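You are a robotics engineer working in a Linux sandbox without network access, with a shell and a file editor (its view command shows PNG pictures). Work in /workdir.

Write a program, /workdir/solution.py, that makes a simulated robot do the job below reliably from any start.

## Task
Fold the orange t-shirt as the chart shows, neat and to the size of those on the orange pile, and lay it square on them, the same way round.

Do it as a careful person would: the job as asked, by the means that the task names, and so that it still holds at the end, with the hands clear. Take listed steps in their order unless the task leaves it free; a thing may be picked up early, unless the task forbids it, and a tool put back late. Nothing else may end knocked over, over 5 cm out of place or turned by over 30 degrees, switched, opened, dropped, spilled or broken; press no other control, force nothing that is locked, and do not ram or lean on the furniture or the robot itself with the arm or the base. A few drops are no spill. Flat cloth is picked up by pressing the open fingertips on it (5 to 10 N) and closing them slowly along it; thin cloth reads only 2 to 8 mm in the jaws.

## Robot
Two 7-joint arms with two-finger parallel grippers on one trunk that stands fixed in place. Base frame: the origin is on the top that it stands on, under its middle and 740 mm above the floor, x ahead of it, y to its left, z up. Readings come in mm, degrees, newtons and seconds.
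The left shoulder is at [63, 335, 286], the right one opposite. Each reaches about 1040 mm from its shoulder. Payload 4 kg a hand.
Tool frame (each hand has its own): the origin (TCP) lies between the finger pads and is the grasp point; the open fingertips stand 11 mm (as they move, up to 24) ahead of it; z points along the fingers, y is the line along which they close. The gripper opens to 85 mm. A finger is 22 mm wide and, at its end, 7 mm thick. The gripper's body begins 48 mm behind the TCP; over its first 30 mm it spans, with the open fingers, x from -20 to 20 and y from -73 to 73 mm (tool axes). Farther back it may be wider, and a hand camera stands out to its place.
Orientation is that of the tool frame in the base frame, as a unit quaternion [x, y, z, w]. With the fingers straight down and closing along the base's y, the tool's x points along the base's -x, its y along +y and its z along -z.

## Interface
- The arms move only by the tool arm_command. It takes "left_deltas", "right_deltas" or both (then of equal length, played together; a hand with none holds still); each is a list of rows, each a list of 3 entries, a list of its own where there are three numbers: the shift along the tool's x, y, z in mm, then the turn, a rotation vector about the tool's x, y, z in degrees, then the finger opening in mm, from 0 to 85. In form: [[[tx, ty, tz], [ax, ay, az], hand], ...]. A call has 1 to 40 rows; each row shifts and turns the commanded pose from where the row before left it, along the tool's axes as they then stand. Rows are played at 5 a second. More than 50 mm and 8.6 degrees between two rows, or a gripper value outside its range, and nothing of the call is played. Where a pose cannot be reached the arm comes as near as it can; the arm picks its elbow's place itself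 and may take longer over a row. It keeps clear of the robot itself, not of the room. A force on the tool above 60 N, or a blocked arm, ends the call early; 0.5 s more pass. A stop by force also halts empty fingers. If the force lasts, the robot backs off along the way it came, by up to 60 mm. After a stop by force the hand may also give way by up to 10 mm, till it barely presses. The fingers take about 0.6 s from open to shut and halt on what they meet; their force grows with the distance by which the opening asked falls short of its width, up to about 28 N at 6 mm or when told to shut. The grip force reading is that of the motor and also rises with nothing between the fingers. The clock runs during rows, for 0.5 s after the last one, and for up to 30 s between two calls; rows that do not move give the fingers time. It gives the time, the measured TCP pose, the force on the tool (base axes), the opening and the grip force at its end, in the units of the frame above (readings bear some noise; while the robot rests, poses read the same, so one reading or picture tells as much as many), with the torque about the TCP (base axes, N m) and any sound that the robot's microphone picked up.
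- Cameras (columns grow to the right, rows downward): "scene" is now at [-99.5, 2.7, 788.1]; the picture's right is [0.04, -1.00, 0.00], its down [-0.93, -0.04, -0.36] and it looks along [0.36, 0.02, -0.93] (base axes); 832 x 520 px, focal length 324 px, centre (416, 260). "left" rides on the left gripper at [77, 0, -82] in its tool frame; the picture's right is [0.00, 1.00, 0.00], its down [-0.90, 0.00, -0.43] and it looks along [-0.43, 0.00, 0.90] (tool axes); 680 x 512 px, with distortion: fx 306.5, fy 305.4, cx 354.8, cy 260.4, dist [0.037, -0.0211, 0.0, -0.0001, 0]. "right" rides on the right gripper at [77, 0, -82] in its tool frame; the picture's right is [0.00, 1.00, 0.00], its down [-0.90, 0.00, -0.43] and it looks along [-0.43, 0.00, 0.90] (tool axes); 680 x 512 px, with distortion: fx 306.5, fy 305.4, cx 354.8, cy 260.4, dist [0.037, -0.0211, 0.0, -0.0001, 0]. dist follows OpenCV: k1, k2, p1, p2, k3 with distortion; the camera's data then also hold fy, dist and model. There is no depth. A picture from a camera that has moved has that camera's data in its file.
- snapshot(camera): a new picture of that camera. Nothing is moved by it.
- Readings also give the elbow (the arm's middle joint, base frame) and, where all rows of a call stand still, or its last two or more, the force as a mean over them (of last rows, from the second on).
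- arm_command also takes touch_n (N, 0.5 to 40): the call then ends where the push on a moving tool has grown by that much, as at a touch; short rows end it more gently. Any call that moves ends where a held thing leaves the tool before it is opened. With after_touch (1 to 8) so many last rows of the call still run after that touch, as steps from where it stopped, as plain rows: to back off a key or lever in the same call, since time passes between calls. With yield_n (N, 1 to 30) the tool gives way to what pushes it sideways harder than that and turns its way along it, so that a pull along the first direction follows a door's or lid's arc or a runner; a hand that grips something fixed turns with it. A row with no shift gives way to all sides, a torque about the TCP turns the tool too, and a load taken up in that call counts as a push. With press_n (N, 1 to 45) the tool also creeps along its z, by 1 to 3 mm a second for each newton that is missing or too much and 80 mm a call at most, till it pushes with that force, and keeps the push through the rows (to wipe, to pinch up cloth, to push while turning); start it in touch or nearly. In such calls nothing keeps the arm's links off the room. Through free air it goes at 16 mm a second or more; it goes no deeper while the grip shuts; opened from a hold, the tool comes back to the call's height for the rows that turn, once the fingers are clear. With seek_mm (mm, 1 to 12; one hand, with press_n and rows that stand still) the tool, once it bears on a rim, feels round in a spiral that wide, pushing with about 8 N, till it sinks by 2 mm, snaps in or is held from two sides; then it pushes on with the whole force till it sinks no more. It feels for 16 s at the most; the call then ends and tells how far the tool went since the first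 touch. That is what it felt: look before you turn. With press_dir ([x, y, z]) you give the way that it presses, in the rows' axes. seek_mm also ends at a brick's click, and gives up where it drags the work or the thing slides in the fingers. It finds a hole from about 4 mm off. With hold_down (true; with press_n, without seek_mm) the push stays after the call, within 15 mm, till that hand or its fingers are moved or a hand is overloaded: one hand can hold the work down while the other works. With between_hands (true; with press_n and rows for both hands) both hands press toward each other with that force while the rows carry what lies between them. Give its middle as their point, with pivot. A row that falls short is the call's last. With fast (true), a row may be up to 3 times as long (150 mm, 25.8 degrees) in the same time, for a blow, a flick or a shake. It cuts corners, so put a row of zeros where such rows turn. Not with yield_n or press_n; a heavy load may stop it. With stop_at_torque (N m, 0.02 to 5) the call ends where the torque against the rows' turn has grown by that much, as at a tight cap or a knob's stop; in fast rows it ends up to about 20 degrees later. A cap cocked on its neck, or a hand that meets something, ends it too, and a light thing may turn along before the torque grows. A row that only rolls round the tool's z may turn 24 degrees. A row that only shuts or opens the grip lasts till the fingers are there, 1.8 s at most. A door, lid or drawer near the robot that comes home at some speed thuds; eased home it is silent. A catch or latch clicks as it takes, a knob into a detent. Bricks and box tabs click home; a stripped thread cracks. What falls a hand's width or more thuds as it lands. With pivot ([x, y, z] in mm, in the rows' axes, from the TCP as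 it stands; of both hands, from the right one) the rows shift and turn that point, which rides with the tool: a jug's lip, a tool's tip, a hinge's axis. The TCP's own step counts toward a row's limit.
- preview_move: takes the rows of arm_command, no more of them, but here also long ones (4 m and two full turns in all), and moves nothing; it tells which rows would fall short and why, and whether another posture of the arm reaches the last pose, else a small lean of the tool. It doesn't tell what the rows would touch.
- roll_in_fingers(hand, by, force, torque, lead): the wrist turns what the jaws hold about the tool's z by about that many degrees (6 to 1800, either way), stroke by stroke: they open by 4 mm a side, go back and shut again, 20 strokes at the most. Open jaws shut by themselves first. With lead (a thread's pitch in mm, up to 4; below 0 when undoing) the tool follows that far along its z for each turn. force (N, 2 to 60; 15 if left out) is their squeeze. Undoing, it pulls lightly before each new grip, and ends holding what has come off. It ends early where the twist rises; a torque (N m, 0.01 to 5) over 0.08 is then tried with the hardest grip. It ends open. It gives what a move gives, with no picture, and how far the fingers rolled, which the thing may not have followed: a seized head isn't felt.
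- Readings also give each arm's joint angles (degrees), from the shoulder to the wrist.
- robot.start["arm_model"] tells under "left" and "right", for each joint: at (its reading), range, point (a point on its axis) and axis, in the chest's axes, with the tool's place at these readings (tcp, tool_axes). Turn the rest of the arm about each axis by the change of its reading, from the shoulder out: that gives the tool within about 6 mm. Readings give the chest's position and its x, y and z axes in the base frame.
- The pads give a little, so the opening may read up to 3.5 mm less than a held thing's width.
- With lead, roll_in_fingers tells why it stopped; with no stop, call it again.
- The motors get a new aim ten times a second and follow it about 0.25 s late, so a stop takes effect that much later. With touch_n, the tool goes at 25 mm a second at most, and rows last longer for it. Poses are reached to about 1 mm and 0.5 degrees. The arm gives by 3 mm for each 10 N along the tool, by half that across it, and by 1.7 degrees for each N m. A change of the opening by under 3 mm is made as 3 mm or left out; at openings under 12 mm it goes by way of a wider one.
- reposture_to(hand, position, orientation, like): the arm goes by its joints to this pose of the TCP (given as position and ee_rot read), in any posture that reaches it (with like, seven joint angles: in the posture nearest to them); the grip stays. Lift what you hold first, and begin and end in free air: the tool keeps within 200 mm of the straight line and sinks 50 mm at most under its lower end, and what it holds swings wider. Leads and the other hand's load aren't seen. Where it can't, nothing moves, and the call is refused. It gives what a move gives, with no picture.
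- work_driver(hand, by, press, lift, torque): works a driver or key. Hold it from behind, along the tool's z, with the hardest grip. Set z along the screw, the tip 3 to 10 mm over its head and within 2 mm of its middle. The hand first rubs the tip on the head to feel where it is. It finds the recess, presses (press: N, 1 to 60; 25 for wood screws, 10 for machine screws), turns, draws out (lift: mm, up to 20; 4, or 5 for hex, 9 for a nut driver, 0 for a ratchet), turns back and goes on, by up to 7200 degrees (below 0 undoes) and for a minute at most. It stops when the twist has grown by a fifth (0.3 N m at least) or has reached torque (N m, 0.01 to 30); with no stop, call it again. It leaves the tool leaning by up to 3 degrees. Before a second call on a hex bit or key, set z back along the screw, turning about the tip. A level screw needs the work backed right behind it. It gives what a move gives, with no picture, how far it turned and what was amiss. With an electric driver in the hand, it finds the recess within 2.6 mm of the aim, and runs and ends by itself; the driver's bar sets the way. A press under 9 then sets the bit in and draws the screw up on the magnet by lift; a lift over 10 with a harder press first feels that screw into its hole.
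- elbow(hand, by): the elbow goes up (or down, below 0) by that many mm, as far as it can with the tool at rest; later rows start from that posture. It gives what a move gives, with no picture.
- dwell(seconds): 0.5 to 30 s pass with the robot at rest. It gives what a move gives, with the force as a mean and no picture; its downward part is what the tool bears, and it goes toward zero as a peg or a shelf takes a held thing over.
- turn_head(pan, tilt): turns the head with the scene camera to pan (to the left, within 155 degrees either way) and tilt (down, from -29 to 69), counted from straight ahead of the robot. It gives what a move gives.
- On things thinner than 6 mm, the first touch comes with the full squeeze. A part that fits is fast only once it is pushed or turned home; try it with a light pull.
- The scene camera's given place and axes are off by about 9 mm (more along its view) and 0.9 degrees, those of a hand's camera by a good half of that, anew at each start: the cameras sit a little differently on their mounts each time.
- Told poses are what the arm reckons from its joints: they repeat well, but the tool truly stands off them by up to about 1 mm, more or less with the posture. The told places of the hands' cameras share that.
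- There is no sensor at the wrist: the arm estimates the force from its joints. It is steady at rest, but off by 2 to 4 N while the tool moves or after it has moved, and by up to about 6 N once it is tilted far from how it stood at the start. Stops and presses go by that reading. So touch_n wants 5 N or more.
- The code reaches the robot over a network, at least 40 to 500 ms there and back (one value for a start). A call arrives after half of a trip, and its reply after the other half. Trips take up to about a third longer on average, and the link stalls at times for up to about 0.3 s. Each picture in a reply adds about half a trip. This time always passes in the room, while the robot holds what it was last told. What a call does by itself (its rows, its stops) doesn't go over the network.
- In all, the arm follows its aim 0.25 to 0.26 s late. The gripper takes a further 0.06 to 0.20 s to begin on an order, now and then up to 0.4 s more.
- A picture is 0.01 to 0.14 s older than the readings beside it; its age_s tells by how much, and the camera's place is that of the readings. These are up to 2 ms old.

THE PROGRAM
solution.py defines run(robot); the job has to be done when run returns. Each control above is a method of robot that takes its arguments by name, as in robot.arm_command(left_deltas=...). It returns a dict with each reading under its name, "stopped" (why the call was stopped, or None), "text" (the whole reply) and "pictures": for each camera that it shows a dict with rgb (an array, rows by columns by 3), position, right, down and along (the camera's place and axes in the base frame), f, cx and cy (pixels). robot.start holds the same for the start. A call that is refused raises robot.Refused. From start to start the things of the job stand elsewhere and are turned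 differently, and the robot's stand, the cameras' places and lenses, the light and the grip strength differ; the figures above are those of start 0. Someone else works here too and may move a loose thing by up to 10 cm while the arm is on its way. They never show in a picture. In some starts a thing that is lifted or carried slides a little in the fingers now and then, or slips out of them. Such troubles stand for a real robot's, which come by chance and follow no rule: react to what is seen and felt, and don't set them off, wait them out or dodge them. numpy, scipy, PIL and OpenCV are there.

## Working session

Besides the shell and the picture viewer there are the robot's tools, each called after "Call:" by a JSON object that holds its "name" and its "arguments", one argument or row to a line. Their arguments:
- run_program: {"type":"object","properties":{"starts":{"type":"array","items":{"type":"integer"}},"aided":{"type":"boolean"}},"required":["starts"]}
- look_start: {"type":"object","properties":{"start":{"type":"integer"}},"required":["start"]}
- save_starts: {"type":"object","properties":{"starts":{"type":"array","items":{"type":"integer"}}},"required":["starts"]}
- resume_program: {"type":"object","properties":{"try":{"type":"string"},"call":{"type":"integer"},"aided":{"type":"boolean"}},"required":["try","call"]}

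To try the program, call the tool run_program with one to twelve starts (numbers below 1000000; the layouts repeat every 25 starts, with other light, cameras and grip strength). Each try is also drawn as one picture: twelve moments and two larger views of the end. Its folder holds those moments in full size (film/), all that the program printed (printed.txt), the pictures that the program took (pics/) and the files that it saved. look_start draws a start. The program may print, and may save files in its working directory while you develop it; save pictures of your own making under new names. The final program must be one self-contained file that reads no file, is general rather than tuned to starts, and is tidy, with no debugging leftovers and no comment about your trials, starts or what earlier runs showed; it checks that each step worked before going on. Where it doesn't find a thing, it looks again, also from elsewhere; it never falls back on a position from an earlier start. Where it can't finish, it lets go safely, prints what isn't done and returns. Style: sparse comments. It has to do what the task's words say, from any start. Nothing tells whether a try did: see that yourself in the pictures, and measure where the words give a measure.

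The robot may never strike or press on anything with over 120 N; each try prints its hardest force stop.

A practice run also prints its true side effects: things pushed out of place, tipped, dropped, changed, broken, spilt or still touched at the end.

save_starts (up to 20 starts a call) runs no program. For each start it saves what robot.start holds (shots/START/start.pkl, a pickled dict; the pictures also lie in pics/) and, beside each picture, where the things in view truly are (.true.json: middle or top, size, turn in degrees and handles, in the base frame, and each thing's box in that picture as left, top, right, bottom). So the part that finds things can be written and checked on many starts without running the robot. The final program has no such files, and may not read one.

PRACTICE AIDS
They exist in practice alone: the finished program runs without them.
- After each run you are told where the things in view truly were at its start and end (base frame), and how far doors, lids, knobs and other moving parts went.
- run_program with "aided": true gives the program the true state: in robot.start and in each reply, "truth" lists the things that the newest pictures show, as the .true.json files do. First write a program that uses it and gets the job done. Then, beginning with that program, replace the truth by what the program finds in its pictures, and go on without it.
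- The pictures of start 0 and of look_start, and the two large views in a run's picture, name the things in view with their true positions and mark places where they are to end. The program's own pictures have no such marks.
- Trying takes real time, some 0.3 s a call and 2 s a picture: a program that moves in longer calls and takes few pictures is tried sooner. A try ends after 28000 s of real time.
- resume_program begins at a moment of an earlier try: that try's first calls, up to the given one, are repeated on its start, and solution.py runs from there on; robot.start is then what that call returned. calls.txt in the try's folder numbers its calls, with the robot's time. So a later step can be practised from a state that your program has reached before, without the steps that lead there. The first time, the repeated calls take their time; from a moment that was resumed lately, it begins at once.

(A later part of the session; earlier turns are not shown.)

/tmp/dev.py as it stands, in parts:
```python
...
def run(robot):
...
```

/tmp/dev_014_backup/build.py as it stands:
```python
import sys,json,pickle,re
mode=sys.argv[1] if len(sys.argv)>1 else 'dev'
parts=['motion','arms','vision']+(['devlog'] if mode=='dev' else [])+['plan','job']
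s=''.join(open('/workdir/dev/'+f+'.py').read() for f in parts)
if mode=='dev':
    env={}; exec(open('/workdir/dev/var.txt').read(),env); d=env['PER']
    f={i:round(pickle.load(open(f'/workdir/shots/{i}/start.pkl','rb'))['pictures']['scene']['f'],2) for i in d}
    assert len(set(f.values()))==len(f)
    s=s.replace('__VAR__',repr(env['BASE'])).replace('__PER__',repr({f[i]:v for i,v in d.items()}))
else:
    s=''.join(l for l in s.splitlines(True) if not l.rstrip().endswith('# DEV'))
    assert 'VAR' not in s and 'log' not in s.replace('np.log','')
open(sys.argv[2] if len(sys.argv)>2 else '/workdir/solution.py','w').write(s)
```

View /workdir/pics/t.png

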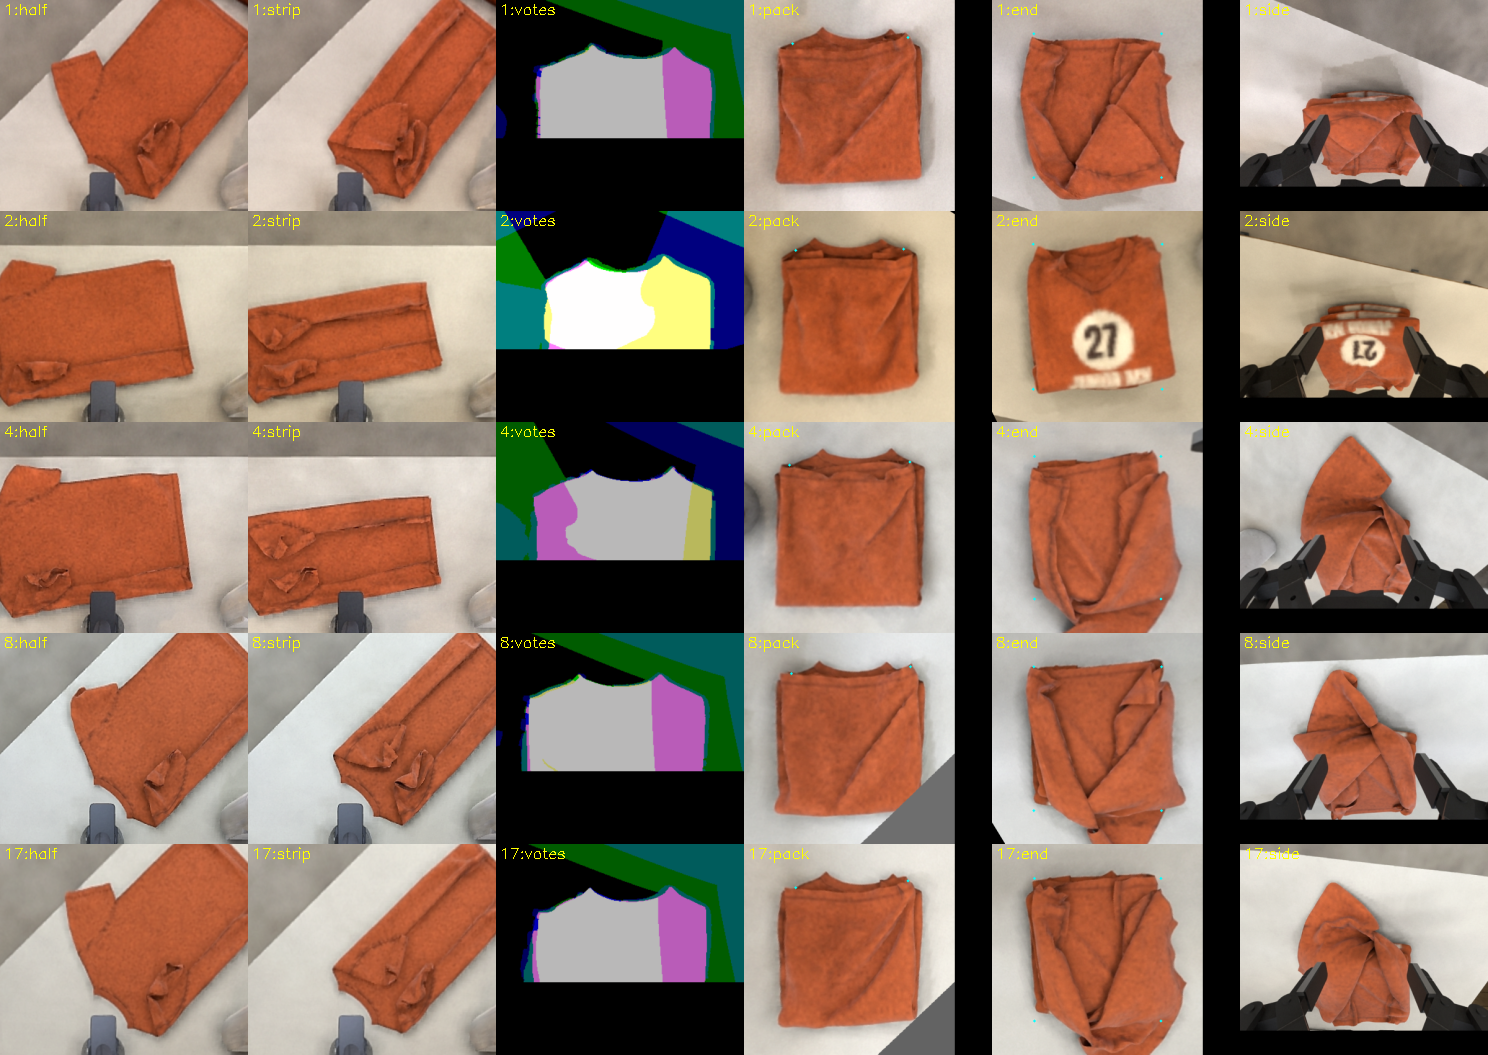

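```bash
cd /workdir && python3 - <<'E'
import cv2,numpy as np
ims=[]
for s in (2,1,4,8,17):
    a=cv2.imread(f'runs/017_start{s}/o_pack.png')[20:140,30:310]; a=cv2.resize(a,None,fx=2.6,fy=2.6,interpolation=cv2.INTER_CUBIC); cv2.putText(a,str(s),(3,20),0,.7,(0,255,255),2); ims.append(a)
ims.append(ims[0]*0)
cv2.imwrite('pics/t.png',np.vstack([np.hstack(ims[i:i+2]) for i in (0,2,4)]))
E
for s in 2 1 4 8 17; do echo == $s; awk '/^pack/{p=1} p' runs/017_start$s/log.txt | grep -v '^##' | awk '/^take/{p=1} p' | grep -v elbow | head -10 | cut -c1-200; done
```

```text
== 2
take 454 {'right': '[276,107,12,189,-22,-16]', 'left': '[104,80,12,179,-20,-12]'}
t=295.0 r=1525  | l [225,256,255,191,-11,-7] e1/0 F[1,0,-1] w43.6 | r [321,-152,255,174,-12,-9] e1/0 F[0,1,0] w43.9
t=298.0 r=1529  | l [103,80,62,179,-20,-12] e1/0 F[0,1,1] w43.6 | r [277,106,63,189,-22,-16] e2/0 F[0,0,0] w43.9
t=301.7 r=1537  | l [103,80,12,179,-20,-12] e1/0 F[0,-2,-1] w43.6 | r [276,107,14,189,-22,-16] e1/0 F[0,1,0] w43.9
t=304.3 r=1573  | r [278,87,12,189,-21,-16] e2/1 F[0,4,8] w5.2 | l [105,58,9,179,-20,-12] e3/0 F[1,3,7] w4.8
t=309.4 r=1683  | l [157,-137,277,165,-6,-7] e3/0 F[2,1,1] w4.8 | r [326,-156,275,175,-8,-9] e5/0 F[-1,1,0] w4.8
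t=313.5 r=1729  | l [333,-389,278,98,11,-19] e1/0 F[1,0,-1] w4.4 | r [384,-553,278,108,5,-3] e1/0 F[0,1,-1] w4.8
t=317.1 r=1771  | l [129,-463,58,91,-9,-17] e3/0 F[2,0,1] w4.4 | r [160,-633,56,101,24,5] e1/0 F[1,-1,2] w4.8
t=319.2 r=1797  | r [150,-635,57,101,24,5] e1/0 F[-1,0,1] w26.0 | l [119,-464,56,92,-9,-17] e1/0 F[2,-1,-1] w26.4
   plan strain 7 row 1/4 L ball/cap (8, 3) at [110,-466,56,92,-12,-17,140,-637,57,101,24,5]
== 1
take 626 {'right': '[216,1,9,223,5,-11]', 'left': '[122,-144,12,223,23,5]'}
   detour 4
   plan strain 9 row 17/17 pair (9, 16) at [122,-144,62,223,23,5,216,1,59,223,5,-11]
t=287.5 r=1498  | l [228,119,246,217,15,2] e2/0 F[-1,1,0] w43.9 | r [288,-200,247,194,1,-6] e2/0 F[0,-1,1] w44.6
t=293.3 r=1505  | l [122,-143,60,223,23,5] e2/0 F[2,-1,0] w43.9 | r [215,0,59,223,5,-12] e2/0 F[0,-1,0] w44.6
t=296.1 r=1512  | l [123,-143,12,223,23,5] e1/0 F[0,-1,1] w43.9 | r [217,2,10,223,5,-12] e1/0 F[0,-1,2] w44.6
t=298.8 r=1576  | r [235,-13,8,223,5,-12] e2/0 F[-2,-1,8] w5.0 | l [141,-157,9,223,23,4] e2/0 F[-2,2,7] w7.9
t=304.9 r=1661  | l [390,-241,278,185,23,-8] e5/0 F[0,-1,0] w7.3 | r [552,-195,281,185,10,11] e3/1 F[-2,1,3] w4.0
t=306.5 r=1676  | l [462,-235,283,168,21,-5] e296/27 F[3,0,0] w7.3 | r [643,-247,282,165,9,12] e344/22 F[-2,0,2] w4.0
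   !! [56,45,-17,46,30,78,-58] [6,31,9,66,-17,74,-10] [462,-235,283,168,21,-5,643,-247,282,165,9,12] ['left hand out of reach, approached as far as the arm can: row 4 (row 4: the arm would meet the ot
== 4
take 712 {'right': '[275,105,12,178,-20,-11]', 'left': '[84,72,12,178,-24,-11]'}
t=305.8 r=1779  | l [215,251,255,190,-14,-6] e1/0 F[0,-1,2] w44.0 | r [321,-154,253,168,-11,-6] e2/0 F[-2,0,0] w43.7
t=308.0 r=1781  | l [85,73,63,178,-24,-11] e1/0 F[0,-1,0] w44.0 | r [275,106,62,178,-20,-12] e1/0 F[0,0,1] w43.7
t=312.6 r=1792  | l [84,72,13,178,-24,-11] e1/0 F[0,0,1] w44.0 | r [274,106,13,178,-20,-11] e1/0 F[-2,0,0] w43.7
t=315.1 r=1828  | r [275,86,9,178,-20,-11] e4/1 F[-2,3,8] w7.8 | l [84,50,10,178,-25,-11] e3/1 F[0,3,9] w6.5
t=319.4 r=1873  | l [145,-146,281,167,-9,-6] e2/0 F[1,0,-1] w5.3 | r [335,-158,279,166,-7,-4] e4/1 F[-2,1,0] w4.7
t=323.3 r=1907  | l [232,-399,283,114,4,-19] e1/0 F[0,-1,-1] w4.7 | r [337,-558,283,113,4,1] e1/0 F[-1,1,0] w4.7
t=327.2 r=1934  | l [49,-538,59,104,-25,-31] e1/0 F[2,0,0] w4.7 | r [123,-716,58,104,23,9] e2/0 F[-1,0,0] w4.3
t=329.2 r=1948  | r [114,-720,59,104,23,9] e0/0 F[-2,0,-1] w25.7 | l [39,-541,59,104,-25,-31] e1/0 F[0,1,1] w25.7
t=330.5 r=1957  | l [6,-556,59,104,-37,-37] e1/0 F[1,0,0] w25.7 | r [78,-736,58,104,23,9] e1/1 F[0,1,-1] w25.7
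== 8
take 591 {'right': '[254,-47,10,217,-2,-17]', 'left': '[135,-199,10,237,4,-17]'}
t=268.6 r=1366  | l [244,108,257,222,4,-9] e2/1 F[1,0,1] w43.9 | r [312,-243,259,189,-3,-10] e2/0 F[-1,1,-1] w43.9
t=271.7 r=1370  | l [135,-198,59,237,4,-16] e1/0 F[-1,0,0] w43.9 | r [253,-46,60,217,-2,-17] e2/0 F[-1,2,-1] w43.9
t=274.1 r=1376  | l [135,-199,12,238,3,-17] e1/0 F[1,0,1] w43.9 | r [254,-47,11,218,-2,-17] e0/0 F[1,3,0] w43.9
t=277.2 r=1426  | r [270,-62,7,217,-2,-17] e2/0 F[-3,2,8] w7.9 | l [151,-217,9,237,4,-17] e3/0 F[0,3,8] w4.1
t=283.6 r=1504  | l [415,-303,277,188,13,-15] e4/0 F[1,0,2] w3.1 | r [607,-307,276,168,9,2] e4/0 F[-2,1,-2] w4.3
t=288.7 r=1612  | l [458,-452,58,143,29,-21] e0/0 F[0,1,1] w3.1 | r [583,-596,57,123,16,15] e2/0 F[0,2,-1] w4.3
t=289.8 r=1628  | r [577,-603,57,123,16,15] e1/0 F[-1,1,-1] w26.4 | l [450,-458,57,143,29,-21] e1/0 F[0,1,1] w25.9
t=291.1 r=1640  | l [422,-485,57,143,30,-24] e1/0 F[0,1,1] w25.9 | r [547,-630,57,123,16,15] e0/0 F[-1,0,0] w26.4
t=294.9 r=1649  | l [403,-16,269,173,15,-13] e3/0 F[-1,1,1] w25.9 | r [466,-556,257,139,8,8] e1/0 F[0,2,0] w26.4
== 17
take 1232 {'right': '[262,-51,11,219,-5,-19]', 'left': '[154,-198,10,239,4,-16]'}
   detour 5
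t=287.2 r=1503  | l [232,95,201,222,2,-14] e2/0 F[-1,-2,0] w50.4 | r [346,-250,99,208,-15,6] e2/0 F[-1,1,0] w50.0
t=292.1 r=1509  | l [153,-196,59,239,4,-16] e2/0 F[1,0,0] w50.4 | r [262,-51,60,219,-5,-20] e1/0 F[2,1,-1] w50.0
t=293.3 r=1514  | l [155,-198,12,239,4,-17] e1/0 F[0,1,1] w50.4 | r [262,-52,12,219,-5,-19] e1/0 F[1,2,0] w50.0
t=296.1 r=1551  | r [280,-69,10,219,-5,-19] e1/0 F[-2,0,8] w7.2 | l [173,-217,8,239,4,-17] e4/0 F[-2,2,6] w7.9
t=302.6 r=1683  | l [437,-330,280,195,12,-20] e4/0 F[1,0,-1] w7.6 | r [617,-310,281,175,7,3] e3/0 F[1,0,-1] w6.5
t=309.1 r=1758  | l [502,-518,61,149,33,-37] e1/0 F[3,0,-1] w7.6 | r [635,-641,61,130,14,17] e2/0 F[-1,3,1] w6.5
t=310.4 r=1772  | r [629,-649,62,130,14,17] e1/0 F[1,2,0] w26.5 | l [495,-525,60,149,33,-37] e1/0 F[0,-1,0] w25.6
t=312.0 r=1788  | l [468,-554,60,149,34,-44] e1/1 F[1,0,-1] w25.6 | r [603,-680,62,130,14,17] e1/0 F[1,3,0] w26.5
```

View /workdir/pics/t.png

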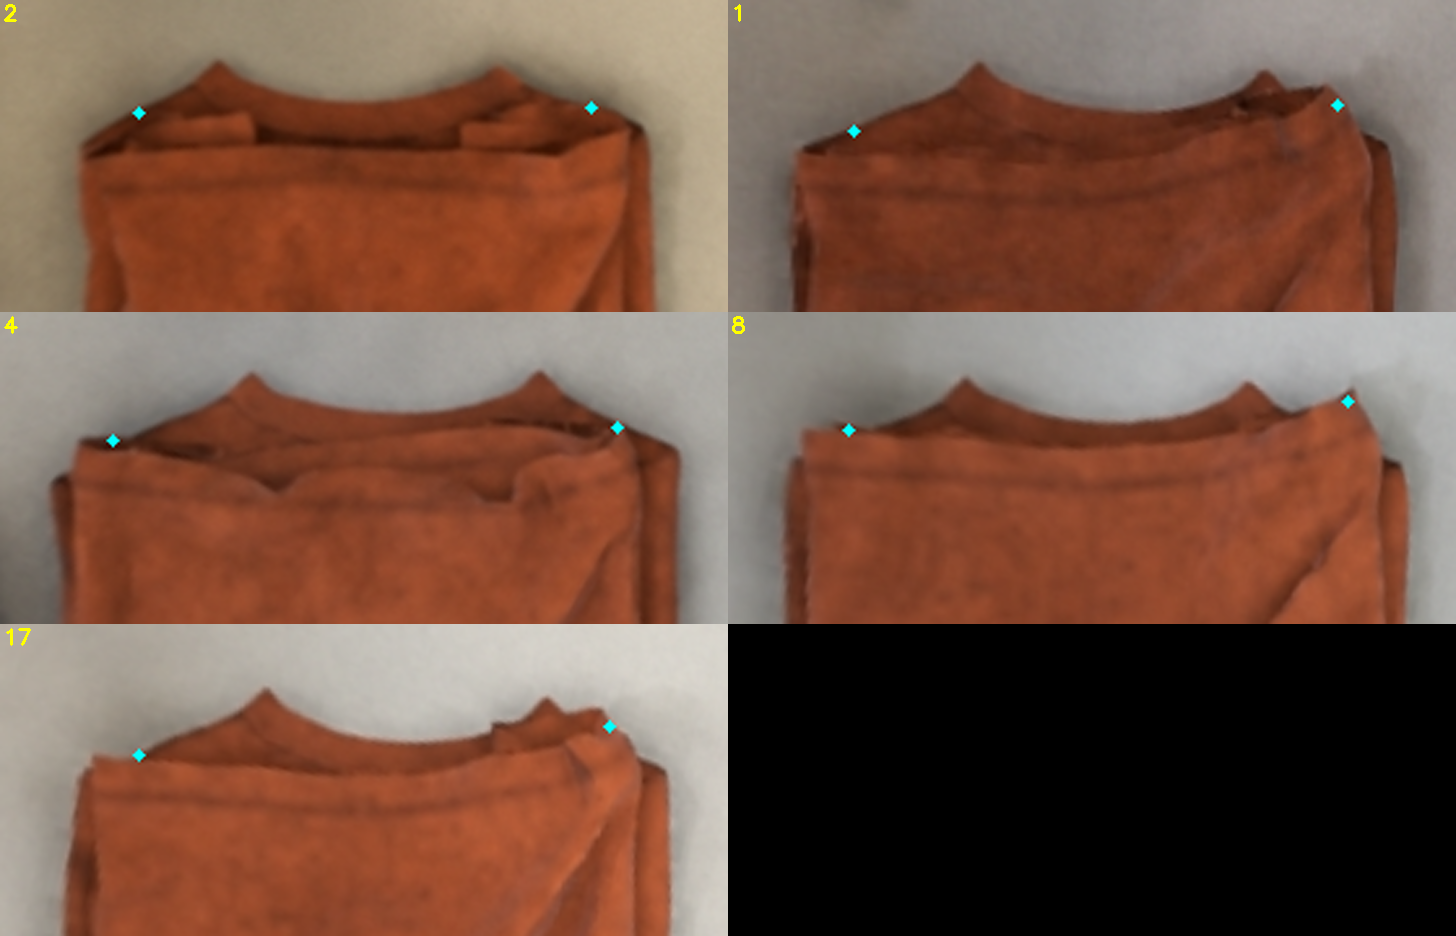

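```bash
cd /workdir && ls runs | tr '\n' ' '; echo; cat dev/exp.py; cat dev/mkexp.sh; for d in runs/015* runs/016*; do echo == $d; ls $d; cut -c1-200 $d/log.txt | head -40; done; cat dev/old/v014/plan.py | sed -n '/def transfer/,/^# ---/p'
```

```text
002_start1 004_start1 005_start0 006_start2 006_start8 007_start2 008_start13 008_start2 008_start21 008_start27 009_start0 009_start10 009_start12 009_start13 009_start2 009_start4 009_start7 009_start9 010_start10 010_start12 010_start13 010_start15 010_start18 010_start2 010_start21 010_start22 010_start27 010_start29 010_start4 010_start7 011_start2 012_start0 012_start10 012_start11 012_start12 012_start13 012_start14 012_start18 012_start2 012_start20 012_start4 012_start7 012_start9 013_start10 013_start12 013_start13 013_start2 013_start4 013_start7 014_start0 014_start1 014_start13 014_start16 014_start17 014_start2 014_start20 014_start3 014_start4 014_start7 014_start8 014_start9 015_start2 016_start2 017_start0 017_start1 017_start13 017_start16 017_start17 017_start2 017_start20 017_start4 017_start6 017_start7 017_start8 017_start9 


import re as _re
def restore(robot, run):
    job = Job(robot)
    text = open(f'/workdir/runs/{run}/log.txt').read()
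    m = _re.search(r'survey hand (\w+) (\[.*?\]) scene (\[.*?\]) top (\S+) pile (\S+) (\S+) (\S+) (\S+) edge (\S+) (\S+)', text)
    job.hand = m[1]; job.errors[m[1]] = np.array(eval(m[2])); job.errors['scene'] = np.array(eval(m[3])); job.top = float(m[4])
    f = Frame(eval(m[5]), float(m[6])); job.pile = Folded(f, *eval(m[7]), f.world(eval(m[8])))
    job.edge = Frame(float(m[9]) * way(float(m[10])), float(m[10]))
    m = _re.search(r'\npack (\S+) (\S+)', text); job.frame = Frame(eval(m[1]), float(m[2]))
    return job

def peek(job, tag):
    for h in HANDS:
        cv2.imwrite(f'p_{tag}_{h[0]}.png', job.look(h).rgb[..., ::-1])

def run(robot):
    X = __X__
    VAR.update(X); log('VAR', VAR)
    job = restore(robot, X['run']); arms = job.arms
    view = job.look(job.hand)
    view.blank(np.r_[job.pile_corners(0., 14.), job.pile_corners(job.top, 14.)])
    loop = min(view.outlines(12., 25000.), key=lambda o: norm(o.mean(0) - job.frame.origin))
    box = fit_box(loop, job.frame.degrees)
    points = box.frame.local(loop)
    v = vec(*[border(points, 1, side, 20, 90)(85) for side in (-1, 1)])
    points = np.c_[[border(points, 0, 1, at - 12, at + 12)(at) for at in v - vec(-22, 22)], v]
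    log('pack', I(box.frame.origin), I(box.frame.degrees), I([box.length, box.width]), I(points))
    log_view('pack', view, box.frame, 12., box.frame.world(points))
    move, onward = transfer(box.frame, points, job.pile.frame, job.top), way(job.pile.frame.degrees + VAR['dir'] * vec(1, -1))
    tilt = X['tilt']; s = np.sin(np.radians(tilt))
    bite = move.bite
    start = [g._replace(tilt=tilt, point=raised(g.point[:2] - X['asym'] * bite / 2 * way(g.closing), 2 + (bite / 2 + 7) * s)) for g in move.grips]
    poses = arms.choose(start, move.track)
    log('take', {h: I(p) for h, p in poses.items()})
    arms.hover(poses, move.bite)
    arms.follow({h: [(p + vec(0, 0, 1, 0, 0, 0), FIXED)] for h, p in poses.items()}, 25.)
    if X.get('peek'): peek(job, '0down')
    closing = vec(*X['steps'])
    arms.send({h: arms.pose[h] + np.outer(1 - closing, np.r_[X['asym'] * bite / 2 * way(g.closing), -X['sink'], 0, 0, 0]) for h, g in zip(poses, start)},
              {h: bite * closing for h in poses}, press_n=X['press'])
    peek(job, '1close')
    arms.holding = arms.grasp({h: arms.pose[h] for h in poses}, move.grips)
    arms.carry(move.track[:1], 30.)
    peek(job, '8lift'); log_truth('lift', job.last)
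    if X.get('stop') or truth(job.last)['neck'][2] < 15: return
    arms.carry(move.track[1:-4], 30.)
    log_hang(job)
    arms.carry(move.track[-4:], 22., lean=-VAR['lean'] * onward, hold=LAYING)
    peek(job, '9laid')
    arms.let_go(VAR['sweep'] * onward)
    job.inspect()
#!/bin/bash
cd /workdir; python3 dev/build.py; python3 - "$1" "${2:-exp}" <<'P'
import sys
s=open('/workdir/dev/'+sys.argv[2]+'.py').read().replace('__X__','dict('+sys.argv[1]+')')
open('/workdir/solution.py','a').write(s)
P
python3 -m py_compile solution.py
== runs/015_start2
calls.txt
film
film.png
log.txt
o_pack.png
p_0down_l.png
p_0down_r.png
p_1close_l.png
p_1close_r.png
p_2close_l.png
p_2close_r.png
p_3close_l.png
p_3close_r.png
p_4close_l.png
p_4close_r.png
p_8lift_l.png
p_8lift_r.png
pics
printed.txt
solution.py
VAR {'hem': -39, 'back': 8, 'zend': 22, 'bite': 48.0, 'dir': 0, 'spot': (12, 22), 'lean': 22, 'sweep': 40, 'run': '014_start2', 'tilt': 18, 'sink': 1, 'press': 7.0, 'steps': [(1, 1), (0.8, 0.6), (0.45
pack [166,72] 102 [248,218] [[110,-109],[104,106]]
   hold 1707 2277 {'right': '[232,185,15,192,4,-18]', 'left': '[74,148,21,22,40,-3]'}
   hold 1819 2277 {'right': '[232,185,15,372,4,-18]', 'left': '[74,148,21,22,40,-3]'}
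take {'right': '[232,185,15,192,4,-18]', 'left': '[74,148,21,22,40,-3]'}
   plan strain 18 row 3/19 pair (4, 3) at [177,283,260,101,6,5,226,151,232,217,-7,-1]
t=201.4 r=1168  | l [74,147,72,22,40,-3] e2/1 F[1,-1,0] w48.0 | r [232,186,64,192,3,-18] e1/0 F[-1,0,-1] w48.0
t=203.4 r=1173  | l [74,148,23,22,40,-4] e1/0 F[1,0,1] w48.0 | r [232,186,18,192,4,-18] e1/0 F[0,2,1] w48.0
t=204.8 r=1186  | r [232,183,12,192,4,-18] e7/0 F[-1,0,-1] w48.0 | l [77,147,20,22,40,-4] e5/0 F[1,1,0] w48.0
t=206.2 r=1200  | r [233,184,10,192,4,-18] e1/0 F[0,1,0] w28.9 | l [76,146,18,22,40,-4] e2/0 F[0,0,1] w28.3
t=208.1 r=1222  | r [232,184,6,192,4,-17] e2/0 F[0,2,6] w13.7 | l [76,144,15,22,40,-4] e3/1 F[-1,1,1] w13.7
t=209.8 r=1248 stopped in row 3 (left hand): the arm was blocked (upper arm on the robot's body); the commanded pose is now the measured one | r [233,182,7,192,4,-18] e3/0 F[0,-1,2] w3.6 | l [76,140,1
   !! [128,47,-16,142,63,45,-50] [75,61,-2,62,10,74,-69] [76,140,13,22,39,-5,233,182,7,192,4,-18] ['the left upper arm leant on something, up to 65 N', 'hardest press of base, trunk or arm so far: 65 
t=212.5 r=1276  | l [83,110,89,22,1,4] e2/0 F[1,0,0] w4.4 | r [239,153,89,192,0,0] e2/0 F[1,1,0] w3.6
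## lift t=0 [[202, 173, 85], [79, 141, 77], [92, 64, 9], [183, 110, 25]] [149, 182, 2] top 111.0 c [[254, 192, 5], [34, 141, 6], [85, -59, 17], [296, -17, 10]]
== runs/016_start2
calls.txt
film
film.png
log.txt
o_end.png
o_hang_h.png
o_hang_s.png
o_pack.png
o_side.png
p_0down_l.png
p_0down_r.png
p_1close_l.png
p_1close_r.png
p_8lift_l.png
p_8lift_r.png
p_9laid_l.png
p_9laid_r.png
pics
printed.txt
solution.py
VAR {'hem': -39, 'back': 32, 'zend': 22, 'bite': 44.0, 'dir': 0, 'spot': (36, 22), 'lean': 22, 'sweep': 40, 'run': '014_start2', 'tilt': 12, 'sink': 2, 'press': 8.0, 'asym': 1, 'steps': (1, 1, 1, 0.8,
pack [167,72] 102 [248,218] [[110,-109],[104,106]]
   hold 738 1139 {'right': '[233,183,8,192,2,-12]', 'left': '[75,147,14,22,34,1]'}
   hold 809 1139 {'right': '[233,183,8,372,2,-12]', 'left': '[75,147,14,22,34,1]'}
take {'right': '[233,183,8,192,2,-12]', 'left': '[75,147,14,22,34,1]'}
   plan strain 18 row 3/15 pair (4, 5) at [181,287,256,100,4,5,228,154,216,214,-7,1]
t=200.2 r=15  | l [75,145,64,22,34,1] e2/0 F[0,0,0] w43.9 | r [232,184,57,192,2,-12] e1/0 F[-1,1,-1] w43.6
t=201.3 r=23  | l [75,147,15,22,34,1] e1/0 F[2,-1,0] w43.9 | r [233,183,10,191,3,-12] e1/0 F[0,1,-1] w43.6
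t=204.2 r=79  | r [239,164,8,191,3,-12] e2/0 F[1,4,8] w6.4 | l [84,127,12,22,34,1] e5/0 F[1,5,10] w6.4
t=206.5 r=134  | l [89,96,87,21,-3,1] e4/0 F[1,0,0] w5.6 | r [244,132,85,191,0,0] e6/0 F[-2,-1,0] w5.2
## lift t=0 [[196, 126, 109], [102, 113, 84], [89, 50, 25], [187, 87, 43]] [160, 124, 90] top 114.0 c [[264, 138, 78], [56, 103, 93], [87, -71, 12], [296, -26, 7]]
t=214.1 r=256  | l [359,-443,278,-54,27,-24] e3/1 F[1,1,-1] w5.2 | r [394,-599,278,102,3,1] e3/0 F[0,0,-1] w5.2
t=218.3 r=326  | l [177,-482,60,-51,-7,-21] e3/0 F[2,-1,4] w5.2 | r [203,-637,58,101,22,5] e1/0 F[-1,0,4] w5.2
t=219.7 r=354  | r [193,-640,58,101,22,5] e1/0 F[-1,1,1] w26.0 | l [168,-483,58,-51,-7,-21] e3/1 F[1,0,2] w26.0
   plan strain 12 row 1/4 L ball/cap (4, 2) at [160,-488,58,-45,-9,-22,183,-642,58,101,22,5]
t=221.1 r=378  | l [136,-503,57,-26,-15,-25] e1/0 F[2,1,1] w26.0 | r [153,-648,58,101,22,5] e1/0 F[0,0,0] w26.0
t=228.3 r=413  | l [381,479,326,206,-1,0] e4/0 F[0,0,-2] w26.0 | r [252,-578,320,128,0,0] e1/1 F[-2,0,-1] w85.2
## end t=0 [[151, -603, 49], [148, -514, 63], [247, -461, 61], [258, -559, 46]] [172, -550, 47] top 72.0 c [[339, -407, 43], [125, -468, 49], [162, -658, 48], [385, -618, 42]]
end ('[-19,-2]', '[244,220]', '[-49,-3]')
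t=230.9 r=419  | r [372,-512,129,192,0,0] e1/0 F[-1,0,0] w85.2
t=232.8 r=424  | l [380,478,330,205,0,0] e1/0 F[1,-1,0] w26.0 | r [379,-479,331,155,0,0] e1/0 F[-2,1,-2] w85.2
def transfer(frame, corners, pile, top):
    """Lifts the folded shirt by its collar end and lays it on the pile with the other face up."""
    inward = 180 + VAR['dir'] * vec(-1, 1)
    points = corners - vec(*VAR['spot']) * vec((1, -1), (1, 1))
    grips = [Grip(raised(p, 8.), frame.degrees + d, 10.) for p, d in zip(frame.world(points), inward)]
    u, v = points.T
    track = [Key(raised(frame.at(u - back, v), z), 0.) for back, z in ((30, 90), (105, 190))]
    track += swing(Frame(frame.at(u.mean() - 150), frame.degrees),
                   Frame(pile.at(u.mean() - 223), pile.degrees + 180), v, top + 245)
    track += [Key(raised(pile.at(u - back, -v), top + z), track[-1].turn)
              for back, z in ((218, 190), (123, 125), (43, 60), (VAR['back'], VAR['zend']))]
    return Move(grips, VAR['bite'], track)


# ---------------------------------------------------------------- where to fold
```

```bash
cd /workdir && python3 dev/mont.py 3 0.72 runs/016_start2/p_0down_r.png runs/016_start2/p_1close_r.png runs/016_start2/p_8lift_r.png runs/016_start2/p_0down_l.png runs/016_start2/p_1close_l.png runs/016_start2/p_8lift_l.png; cat dev/mont.py; ls runs/017_start4 runs/017_start4/film; cat runs/017_start4/calls.txt | tail -32 | cut -c1-120
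```

```text
import sys,glob,cv2,numpy as np
# mont.py cols scale files...
cols=int(sys.argv[1]); sc=float(sys.argv[2]); fs=sys.argv[3:]
ims=[cv2.imread(f) for f in fs]
Hh=max(i.shape[0] for i in ims); W=max(i.shape[1] for i in ims)
out=np.zeros((Hh*((len(ims)+cols-1)//cols),W*cols,3),np.uint8)
for k,(i,f) in enumerate(zip(ims,fs)):
    p=f.split('/'); lab=(p[1] if len(p)>2 else '')+' '+p[-1][:-4]
    cv2.putText(i,lab,(5,int(16/sc)),0,.5/sc,(0,255,255),max(1,int(1/sc)))
    out[k//cols*Hh:k//cols*Hh+i.shape[0],k%cols*W:k%cols*W+i.shape[1]]=i
cv2.imwrite('/workdir/pics/t.png',cv2.resize(out,None,fx=sc,fy=sc,interpolation=cv2.INTER_AREA))
runs/017_start4:
calls.txt
film
film.png
log.txt
o_drag.png
o_end.png
o_flat.png
o_half.png
o_pack.png
o_pile0.png
o_pile1.png
o_side.png
o_start.png
o_strip.png
o_votes.png
pics
printed.txt
solution.py

runs/017_start4/film:
00_0s.png
01_20s.png
02_38s.png
03_91s.png
04_114s.png
05_132s.png
06_164s.png
07_193s.png
08_217s.png
09_256s.png
10_306s.png
11_352s.png
105 288.5 s arm_command
106 288.6 s snapshot
107 291.0 s arm_command
108 292.6 s arm_command
109 294.3 s elbow
110 296.0 s arm_command
111 297.2 s elbow
112 297.3 s snapshot
113 300.1 s arm_command
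114 302.0 s arm_command
115 305.8 s arm_command
116 308.0 s arm_command
117 309.8 s elbow
118 310.9 s elbow
119 312.6 s arm_command
120 315.1 s arm_command
121 319.4 s arm_command
122 323.3 s arm_command
123 327.2 s arm_command
124 328.2 s elbow
125 329.2 s arm_command
126 330.5 s arm_command
127 331.7 s elbow
128 336.1 s arm_command
129 340.0 s arm_command
130 342.2 s reposture_to
131 343.8 s reposture_to
132 346.1 s arm_command
133 346.2 s snapshot
134 349.4 s arm_command
135 349.5 s snapshot
136 351.5 s arm_command
```

View /workdir/pics/t.png

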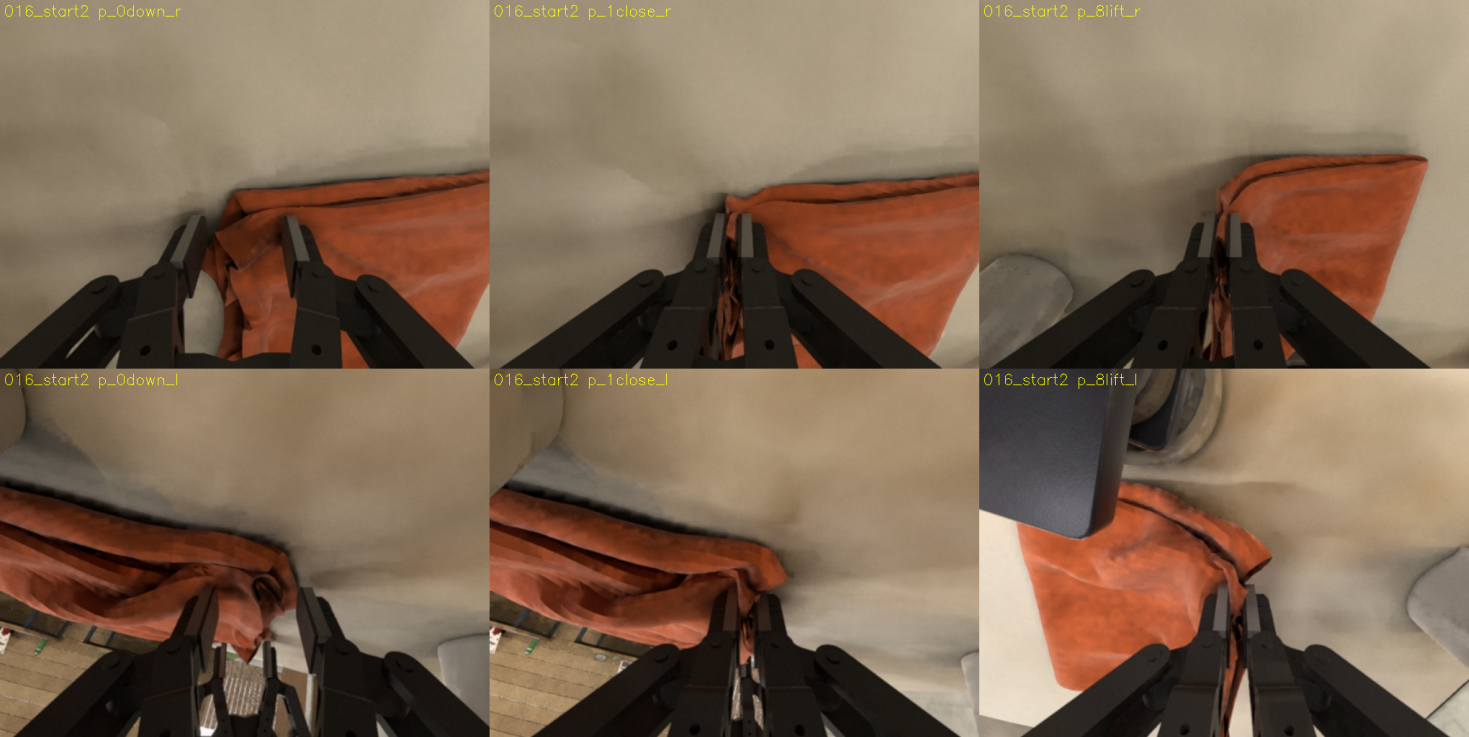

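```bash
cd /workdir && for s in 2 1 4 8 17; do echo == $s; awk '/^strip/{p=1} p' runs/017_start$s/log.txt | grep -v '^##' | grep -v elbow | awk '/^take/{p=1} p' | awk '/^pile/{exit} 1' | cut -c1-170 | awk 'NR==1 || /w[0-9]\.[0-9]/ || /w26/' | head -7; done; ls runs/017_start1/pics | grep png | tr '\n' ' '
```

```text
== 2
take 77 {'right': '[307,-175,9,190,-8,-1]', 'left': '[145,-211,9,20,-11,-4]'}
t=244.7 r=1364  | r [307,-174,6,191,-8,-1] e2/0 F[0,2,8] w7.5 | l [143,-214,6,20,-11,-4] e3/0 F[0,2,7] w6.8
t=249.7 r=1413  | l [116,-32,152,20,-2,-16] e6/1 F[2,0,-1] w2.9 | r [279,-3,155,190,-1,-15] e4/0 F[0,0,-1] w3.2
t=252.3 r=1449  | l [110,61,33,25,-2,-6] e1/0 F[0,0,0] w2.9 | r [273,91,33,190,-1,-22] e1/0 F[0,0,2] w3.2
t=253.3 r=1460  | r [271,101,33,190,-1,-22] e1/0 F[0,-1,1] w26.0 | l [108,71,33,25,-2,-6] e1/0 F[1,-1,-1] w25.6
t=254.6 r=1471  | l [101,109,33,25,-2,2] e1/0 F[2,0,0] w25.6 | r [265,140,33,190,-2,-20] e1/0 F[2,1,0] w26.0
t=257.9 r=1477  | l [237,291,271,114,-1,1] e1/0 F[1,0,-1] w25.6 | r [324,-163,271,173,-1,-10] e3/0 F[-1,1,0] w26.0
== 1
take 43 {'left': '[503,-252,9,243,-5,-11]', 'right': '[410,-376,8,233,2,3]'}
t=234.5 r=1315  | l [501,-256,6,242,-5,-11] e4/1 F[0,1,7] w5.9 | r [411,-376,5,233,3,3] e2/0 F[0,1,7] w2.6
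t=237.3 r=1348  | l [468,-225,189,243,4,-12] e7/1 F[2,-1,0] w2.6 | r [373,-347,194,233,10,-4] e2/0 F[1,0,1] w2.6
t=240.2 r=1373  | l [295,-89,157,243,8,-16] e1/0 F[0,-3,0] w2.6 | r [200,-211,157,233,15,-9] e1/0 F[-1,-2,2] w2.6
t=244.5 r=1423  | l [219,-23,33,246,11,-15] e1/0 F[2,0,0] w2.6 | r [129,-151,33,236,21,-11] e1/0 F[0,-1,1] w2.6
t=245.6 r=1434  | l [211,-18,33,246,11,-15] e1/0 F[1,-2,-1] w26.1 | r [122,-146,33,236,21,-11] e1/0 F[0,-2,0] w25.7
t=247.0 r=1445  | l [178,6,33,246,8,-15] e1/0 F[1,-2,0] w26.1 | r [89,-124,33,236,20,-6] e0/0 F[1,-2,2] w25.7
== 4
take 58 {'right': '[308,-183,7,188,0,0]', 'left': '[150,-205,11,178,20,-1]'}
t=255.9 r=1642  | r [308,-182,5,189,0,0] e2/1 F[-2,1,8] w6.5 | l [153,-205,8,178,20,0] e3/0 F[1,1,9] w5.6
t=261.1 r=1687  | l [127,-31,154,178,7,-13] e4/0 F[0,-1,0] w3.1 | r [285,-6,154,188,2,-16] e4/1 F[-2,0,0] w5.9
t=263.6 r=1711  | l [120,63,33,181,2,-6] e1/0 F[-1,-1,0] w3.1 | r [275,96,33,191,3,-21] e0/0 F[-2,-1,-1] w5.9
t=264.8 r=1719  | r [273,105,34,191,4,-22] e0/0 F[-2,-1,0] w26.0 | l [117,71,33,181,2,-6] e2/0 F[0,-1,0] w26.0
t=266.9 r=1731  | l [109,111,32,181,3,3] e2/0 F[1,0,-1] w26.0 | r [266,144,34,192,2,-20] e0/0 F[0,-1,0] w26.0
t=270.1 r=1736  | l [231,279,260,194,3,1] e1/0 F[0,-1,0] w26.0 | r [317,-139,258,175,1,-11] e1/0 F[-2,0,-1] w26.0
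== 8
take 299 {'left': '[507,-299,14,236,-22,-33]', 'right': '[394,-415,7,226,0,0]'}
t=224.6 r=1200  | l [503,-306,12,236,-23,-34] e9/1 F[0,2,8] w6.5 | r [395,-415,4,226,0,0] e2/0 F[-2,2,8] w3.1
t=227.4 r=1231  | l [496,-290,227,236,-6,-26] e7/1 F[0,1,1] w2.9 | r [383,-403,232,226,7,-6] e2/0 F[0,0,-1] w3.1
t=230.8 r=1273  | l [346,-145,156,236,4,-22] e2/1 F[1,3,1] w2.9 | r [234,-259,157,226,11,-13] e1/0 F[-1,0,-1] w3.1
t=233.7 r=1306  | l [260,-67,33,238,11,-19] e1/0 F[0,0,1] w2.9 | r [149,-187,32,228,20,-18] e2/0 F[-2,0,0] w3.1
== 17
take 358 {'left': '[503,-304,15,236,-25,-36]', 'right': '[398,-413,7,226,0,0]'}
t=240.4 r=1326  | l [500,-309,12,236,-25,-36] e8/0 F[0,3,8] w3.6 | r [398,-413,4,226,0,0] e2/1 F[1,1,8] w3.2
t=243.3 r=1357  | l [494,-294,227,236,-8,-28] e7/0 F[1,0,-1] w3.2 | r [387,-401,231,226,6,-7] e3/1 F[1,0,-1] w3.2
t=246.2 r=1385  | l [344,-148,157,236,2,-23] e1/0 F[1,-1,0] w3.2 | r [239,-256,156,226,12,-14] e2/0 F[2,1,1] w3.2
t=249.6 r=1422  | l [272,-70,33,240,9,-20] e0/0 F[2,-1,1] w3.2 | r [174,-186,33,231,24,-19] e1/0 F[3,0,2] w3.2
t=250.7 r=1436  | l [265,-64,33,240,9,-20] e0/0 F[2,0,0] w26.5 | r [166,-180,32,231,24,-19] e1/0 F[4,2,0] w25.9
t=252.1 r=1453  | l [234,-39,34,240,9,-20] e0/0 F[1,0,-1] w26.5 | r [136,-155,33,231,21,-16] e1/0 F[5,0,1] w25.9
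000_left.png 000_right.png 000_scene.png 008_scene.png 010_right.png 013_right.png 016_right.png 019_right.png 022_right.png 026_left.png 028_left.png 032_left.png 049_scene.png 066_scene.png 084_scene.png 099_scene.png 108_left.png 109_right.png 124_right.png 127_right.png 130_right.png 153_right.png 155_right.png 
```

```bash
cd /workdir && python3 - <<'E'
import glob,subprocess,re
fs=[]
for s in (2,1,8,17):
    p=sorted(glob.glob(f'runs/017_start{s}/pics/*.png')); sc=[i for i,f in enumerate(p) if 'scene' in f][-1]; fs+=p[sc+1:sc+3]
subprocess.run(['python3','dev/mont.py','4','0.56']+fs)
E
```

```text
(no output)
```

View /workdir/pics/t.png

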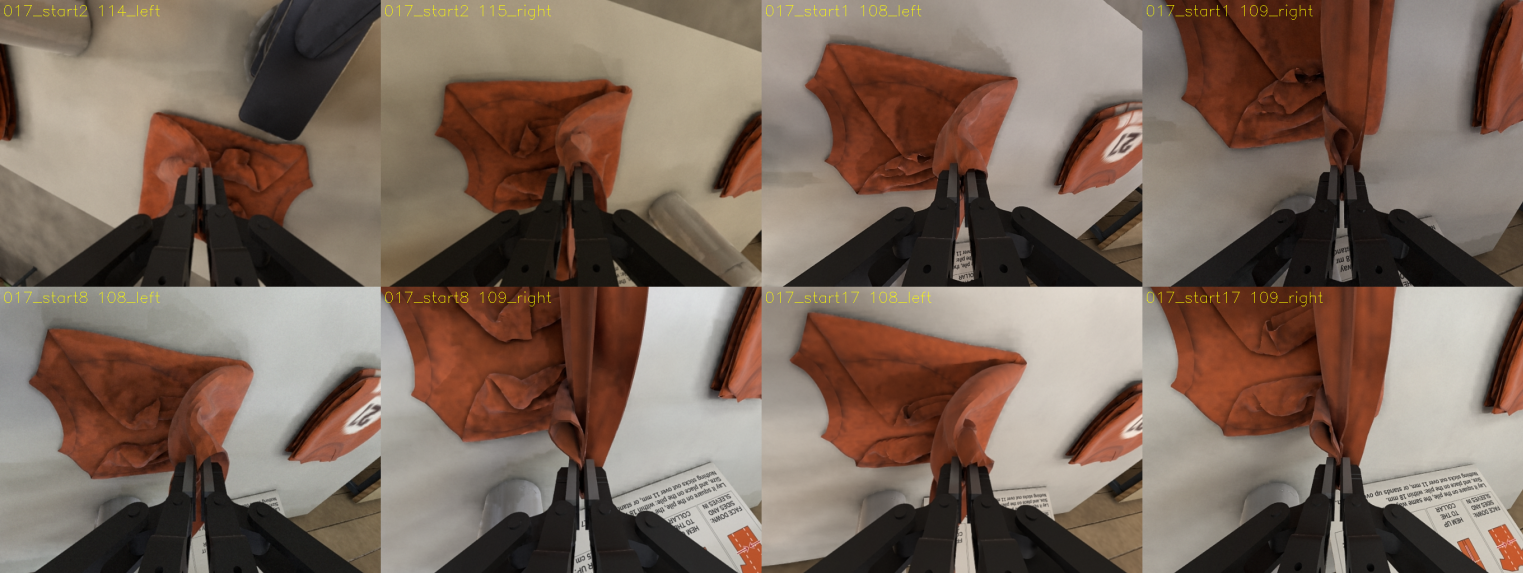

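```bash
cd /workdir && for r in 004_start1 005_start0 006_start2 007_start2 008_start2 009_start2 010_start2 011_start2 012_start2 013_start2 014_start2; do echo "== $r"; grep -n -A3 -E 'def (transfer|stack|turn_over|lay_on)' runs/$r/solution.py | cut -c1-170 | head -10; grep -E '^VAR' runs/$r/log.txt | cut -c1-220; done; ls dev/old
```

```text
== 004_start1
== 005_start0
== 006_start2
== 007_start2
== 008_start2
== 009_start2
== 010_start2
== 011_start2
== 012_start2
== 013_start2
== 014_start2
810:def transfer(frame, corners, pile, top):
811-    """Lifts the folded shirt by its collar end and lays it on the pile with the other face up."""
812-    inward = 180 + VAR['dir'] * vec(-1, 1)
813-    points = corners - vec(*VAR['spot']) * vec((1, -1), (1, 1))
--
1135:    def stack(self):
1136-        view = self.overhead(self.frame.origin, 0.)
1137-        self.arms.raise_elbows()
1138-        log_truth('pack', self.last)  # DEV
VAR {'hem': -39, 'back': 8, 'zend': 22, 'bite': 48.0, 'dir': 0, 'spot': (12, 22), 'lean': 22, 'sweep': 40}
build.py
devlog.py
dry.py
e1.py
e2.py
e3.py
e4.py
e5.py
edges.py
lib0.py
maps.py
motion.py
t.py
v014
vision.py
x1.py
x2.py
x3.py
x4.py
xlib.pygrep: runs/004_start1/log.txt: No such file or directory
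grep: runs/005_start0/log.txt: No such file or directory
grep: runs/006_start2/log.txt: No such file or directory
```

```bash
cd /workdir && for r in 009_start2 010_start2 011_start2 012_start2 013_start2; do echo "== $r"; grep -E '^VAR|^\{' runs/$r/log.txt | head -1| cut -c1-260; done; awk '/^def run\(/{p=1} p' runs/013_start2/solution.py | tail -90 | cut -c1-190; ls runs/013_start2 runs/012_start2 | tr '\n' ' '
```

```text
== 009_start2
== 010_start2
== 011_start2
== 012_start2
== 013_start2
def run(robot):
    import json,re
    seed=int(robot.start['pictures']['scene']['f']*100); rng=np.random.default_rng(seed); a=Arms(robot); out=[]
    a.travel({'left':vec(400,400,330,180,0,0),'right':vec(400,-480,330,160,0,0)},{'left':30.,'right':30.}); a.raise_elbows()
    def rnd(h,p,lean):
        l=way(rng.uniform(0,360))*lean*np.sqrt(rng.uniform()); return np.r_[p,heading(h,p)+180+rng.uniform(-150,150),l]
    for g in range(8):
        col=g%2
        while True:
            r=rnd('right',vec(rng.uniform(60,400),rng.uniform(-700,-600),rng.uniform(160,300)) if col else vec(rng.uniform(330,480),rng.uniform(-250,0),rng.uniform(180,300)),35)
            if arm_strain('right',r,[])[1].max()==0: break
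        a.travel({'right':r}); a.raise_elbows(); r=a.pose['right']
        cands=[]
        for k in ((0,0,1) if col else (2,)):
            N=3000; U=lambda lo,hi: rng.uniform(lo,hi,N)
            p=[np.c_[U(0,200),U(-520,-330),U(70,300)],np.c_[U(40,130),U(-60,280),U(40,120)],r[:3]+rng.normal(0,90,(N,3))*[1,1,.3]][k]
            l=way(U(0,360) if k else U(170,270))*([70,40,45][k]*np.sqrt(U(0,1)))[:,None]; q=np.c_[p,heading('left',p)+180+U(-150,150),l]
            s=q+np.c_[unit(rng.normal(0,1,(N,3))*[1,1,.2])*140,np.zeros((N,3))]; R=np.tile(r,(N,1)); w=strain(np.c_[q,R],[]).max(-1)
            ok=(np.minimum(s[:,2],q[:,2])>40)&(arm_shape('left',q)[1].max(-1)<=0)&(w>32)&(w<65)&(strain(np.c_[s,R],[],8).max(-1)==0)
            cands+=[(k,q[i],s[i]) for i in np.flatnonzero(ok)[:5 if col else 14]]
        log('cands',[c[0] for c in cands])
        for k,q,s in cands:
            up=s.copy(); up[2]=max(s[2],200); mid=(a.pose['left']+up)/2; mid[0]+=100
            path,_=a.route({'left':[(mid,LOOSE),(up,ROUGHLY),(s,FIXED)]},6)
            if strain(path[1:],[],0).max()>3: continue
            lead=path[np.unique(np.linspace(1,len(path)-1,12).round().astype(int)),:6]; fine=np.linspace(s,q,29)[1:]
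            poses=np.vstack([a.pose['left'],lead,fine]); axes=tool_axes(poses); back=np.swapaxes(axes[:-1],1,2)
            sh=(back@np.diff(poses[:,:3]-TCP_TO_TIP*axes[...,2],axis=0)[...,None])[...,0]; tu=Rotation.from_matrix(back@axes[1:]).as_rotvec(degrees=True)
            try: t=robot.preview_move(left_deltas=[[x.tolist(),y.tolist(),30.] for x,y in zip(sh,tu)])['text']
            except robot.Refused as e: t='REFUSED '+str(e)
            out.append(dict(k=int(k),lead=len(lead),s=s.tolist(),q=q.tolist(),r=r.tolist(),text=t,qr=a.reply['right_joint angles']))
            json.dump(out,open('probe.json','w'))
runs/012_start2: calls.txt film film.png log.txt o_1.png o_2.png o_3.png o_4.png o_5.png o_5a.png o_6.png pics printed.txt solution.py  runs/013_start2: calls.txt film film.png log.txt pics printed.txt probe.json solution.py 
```

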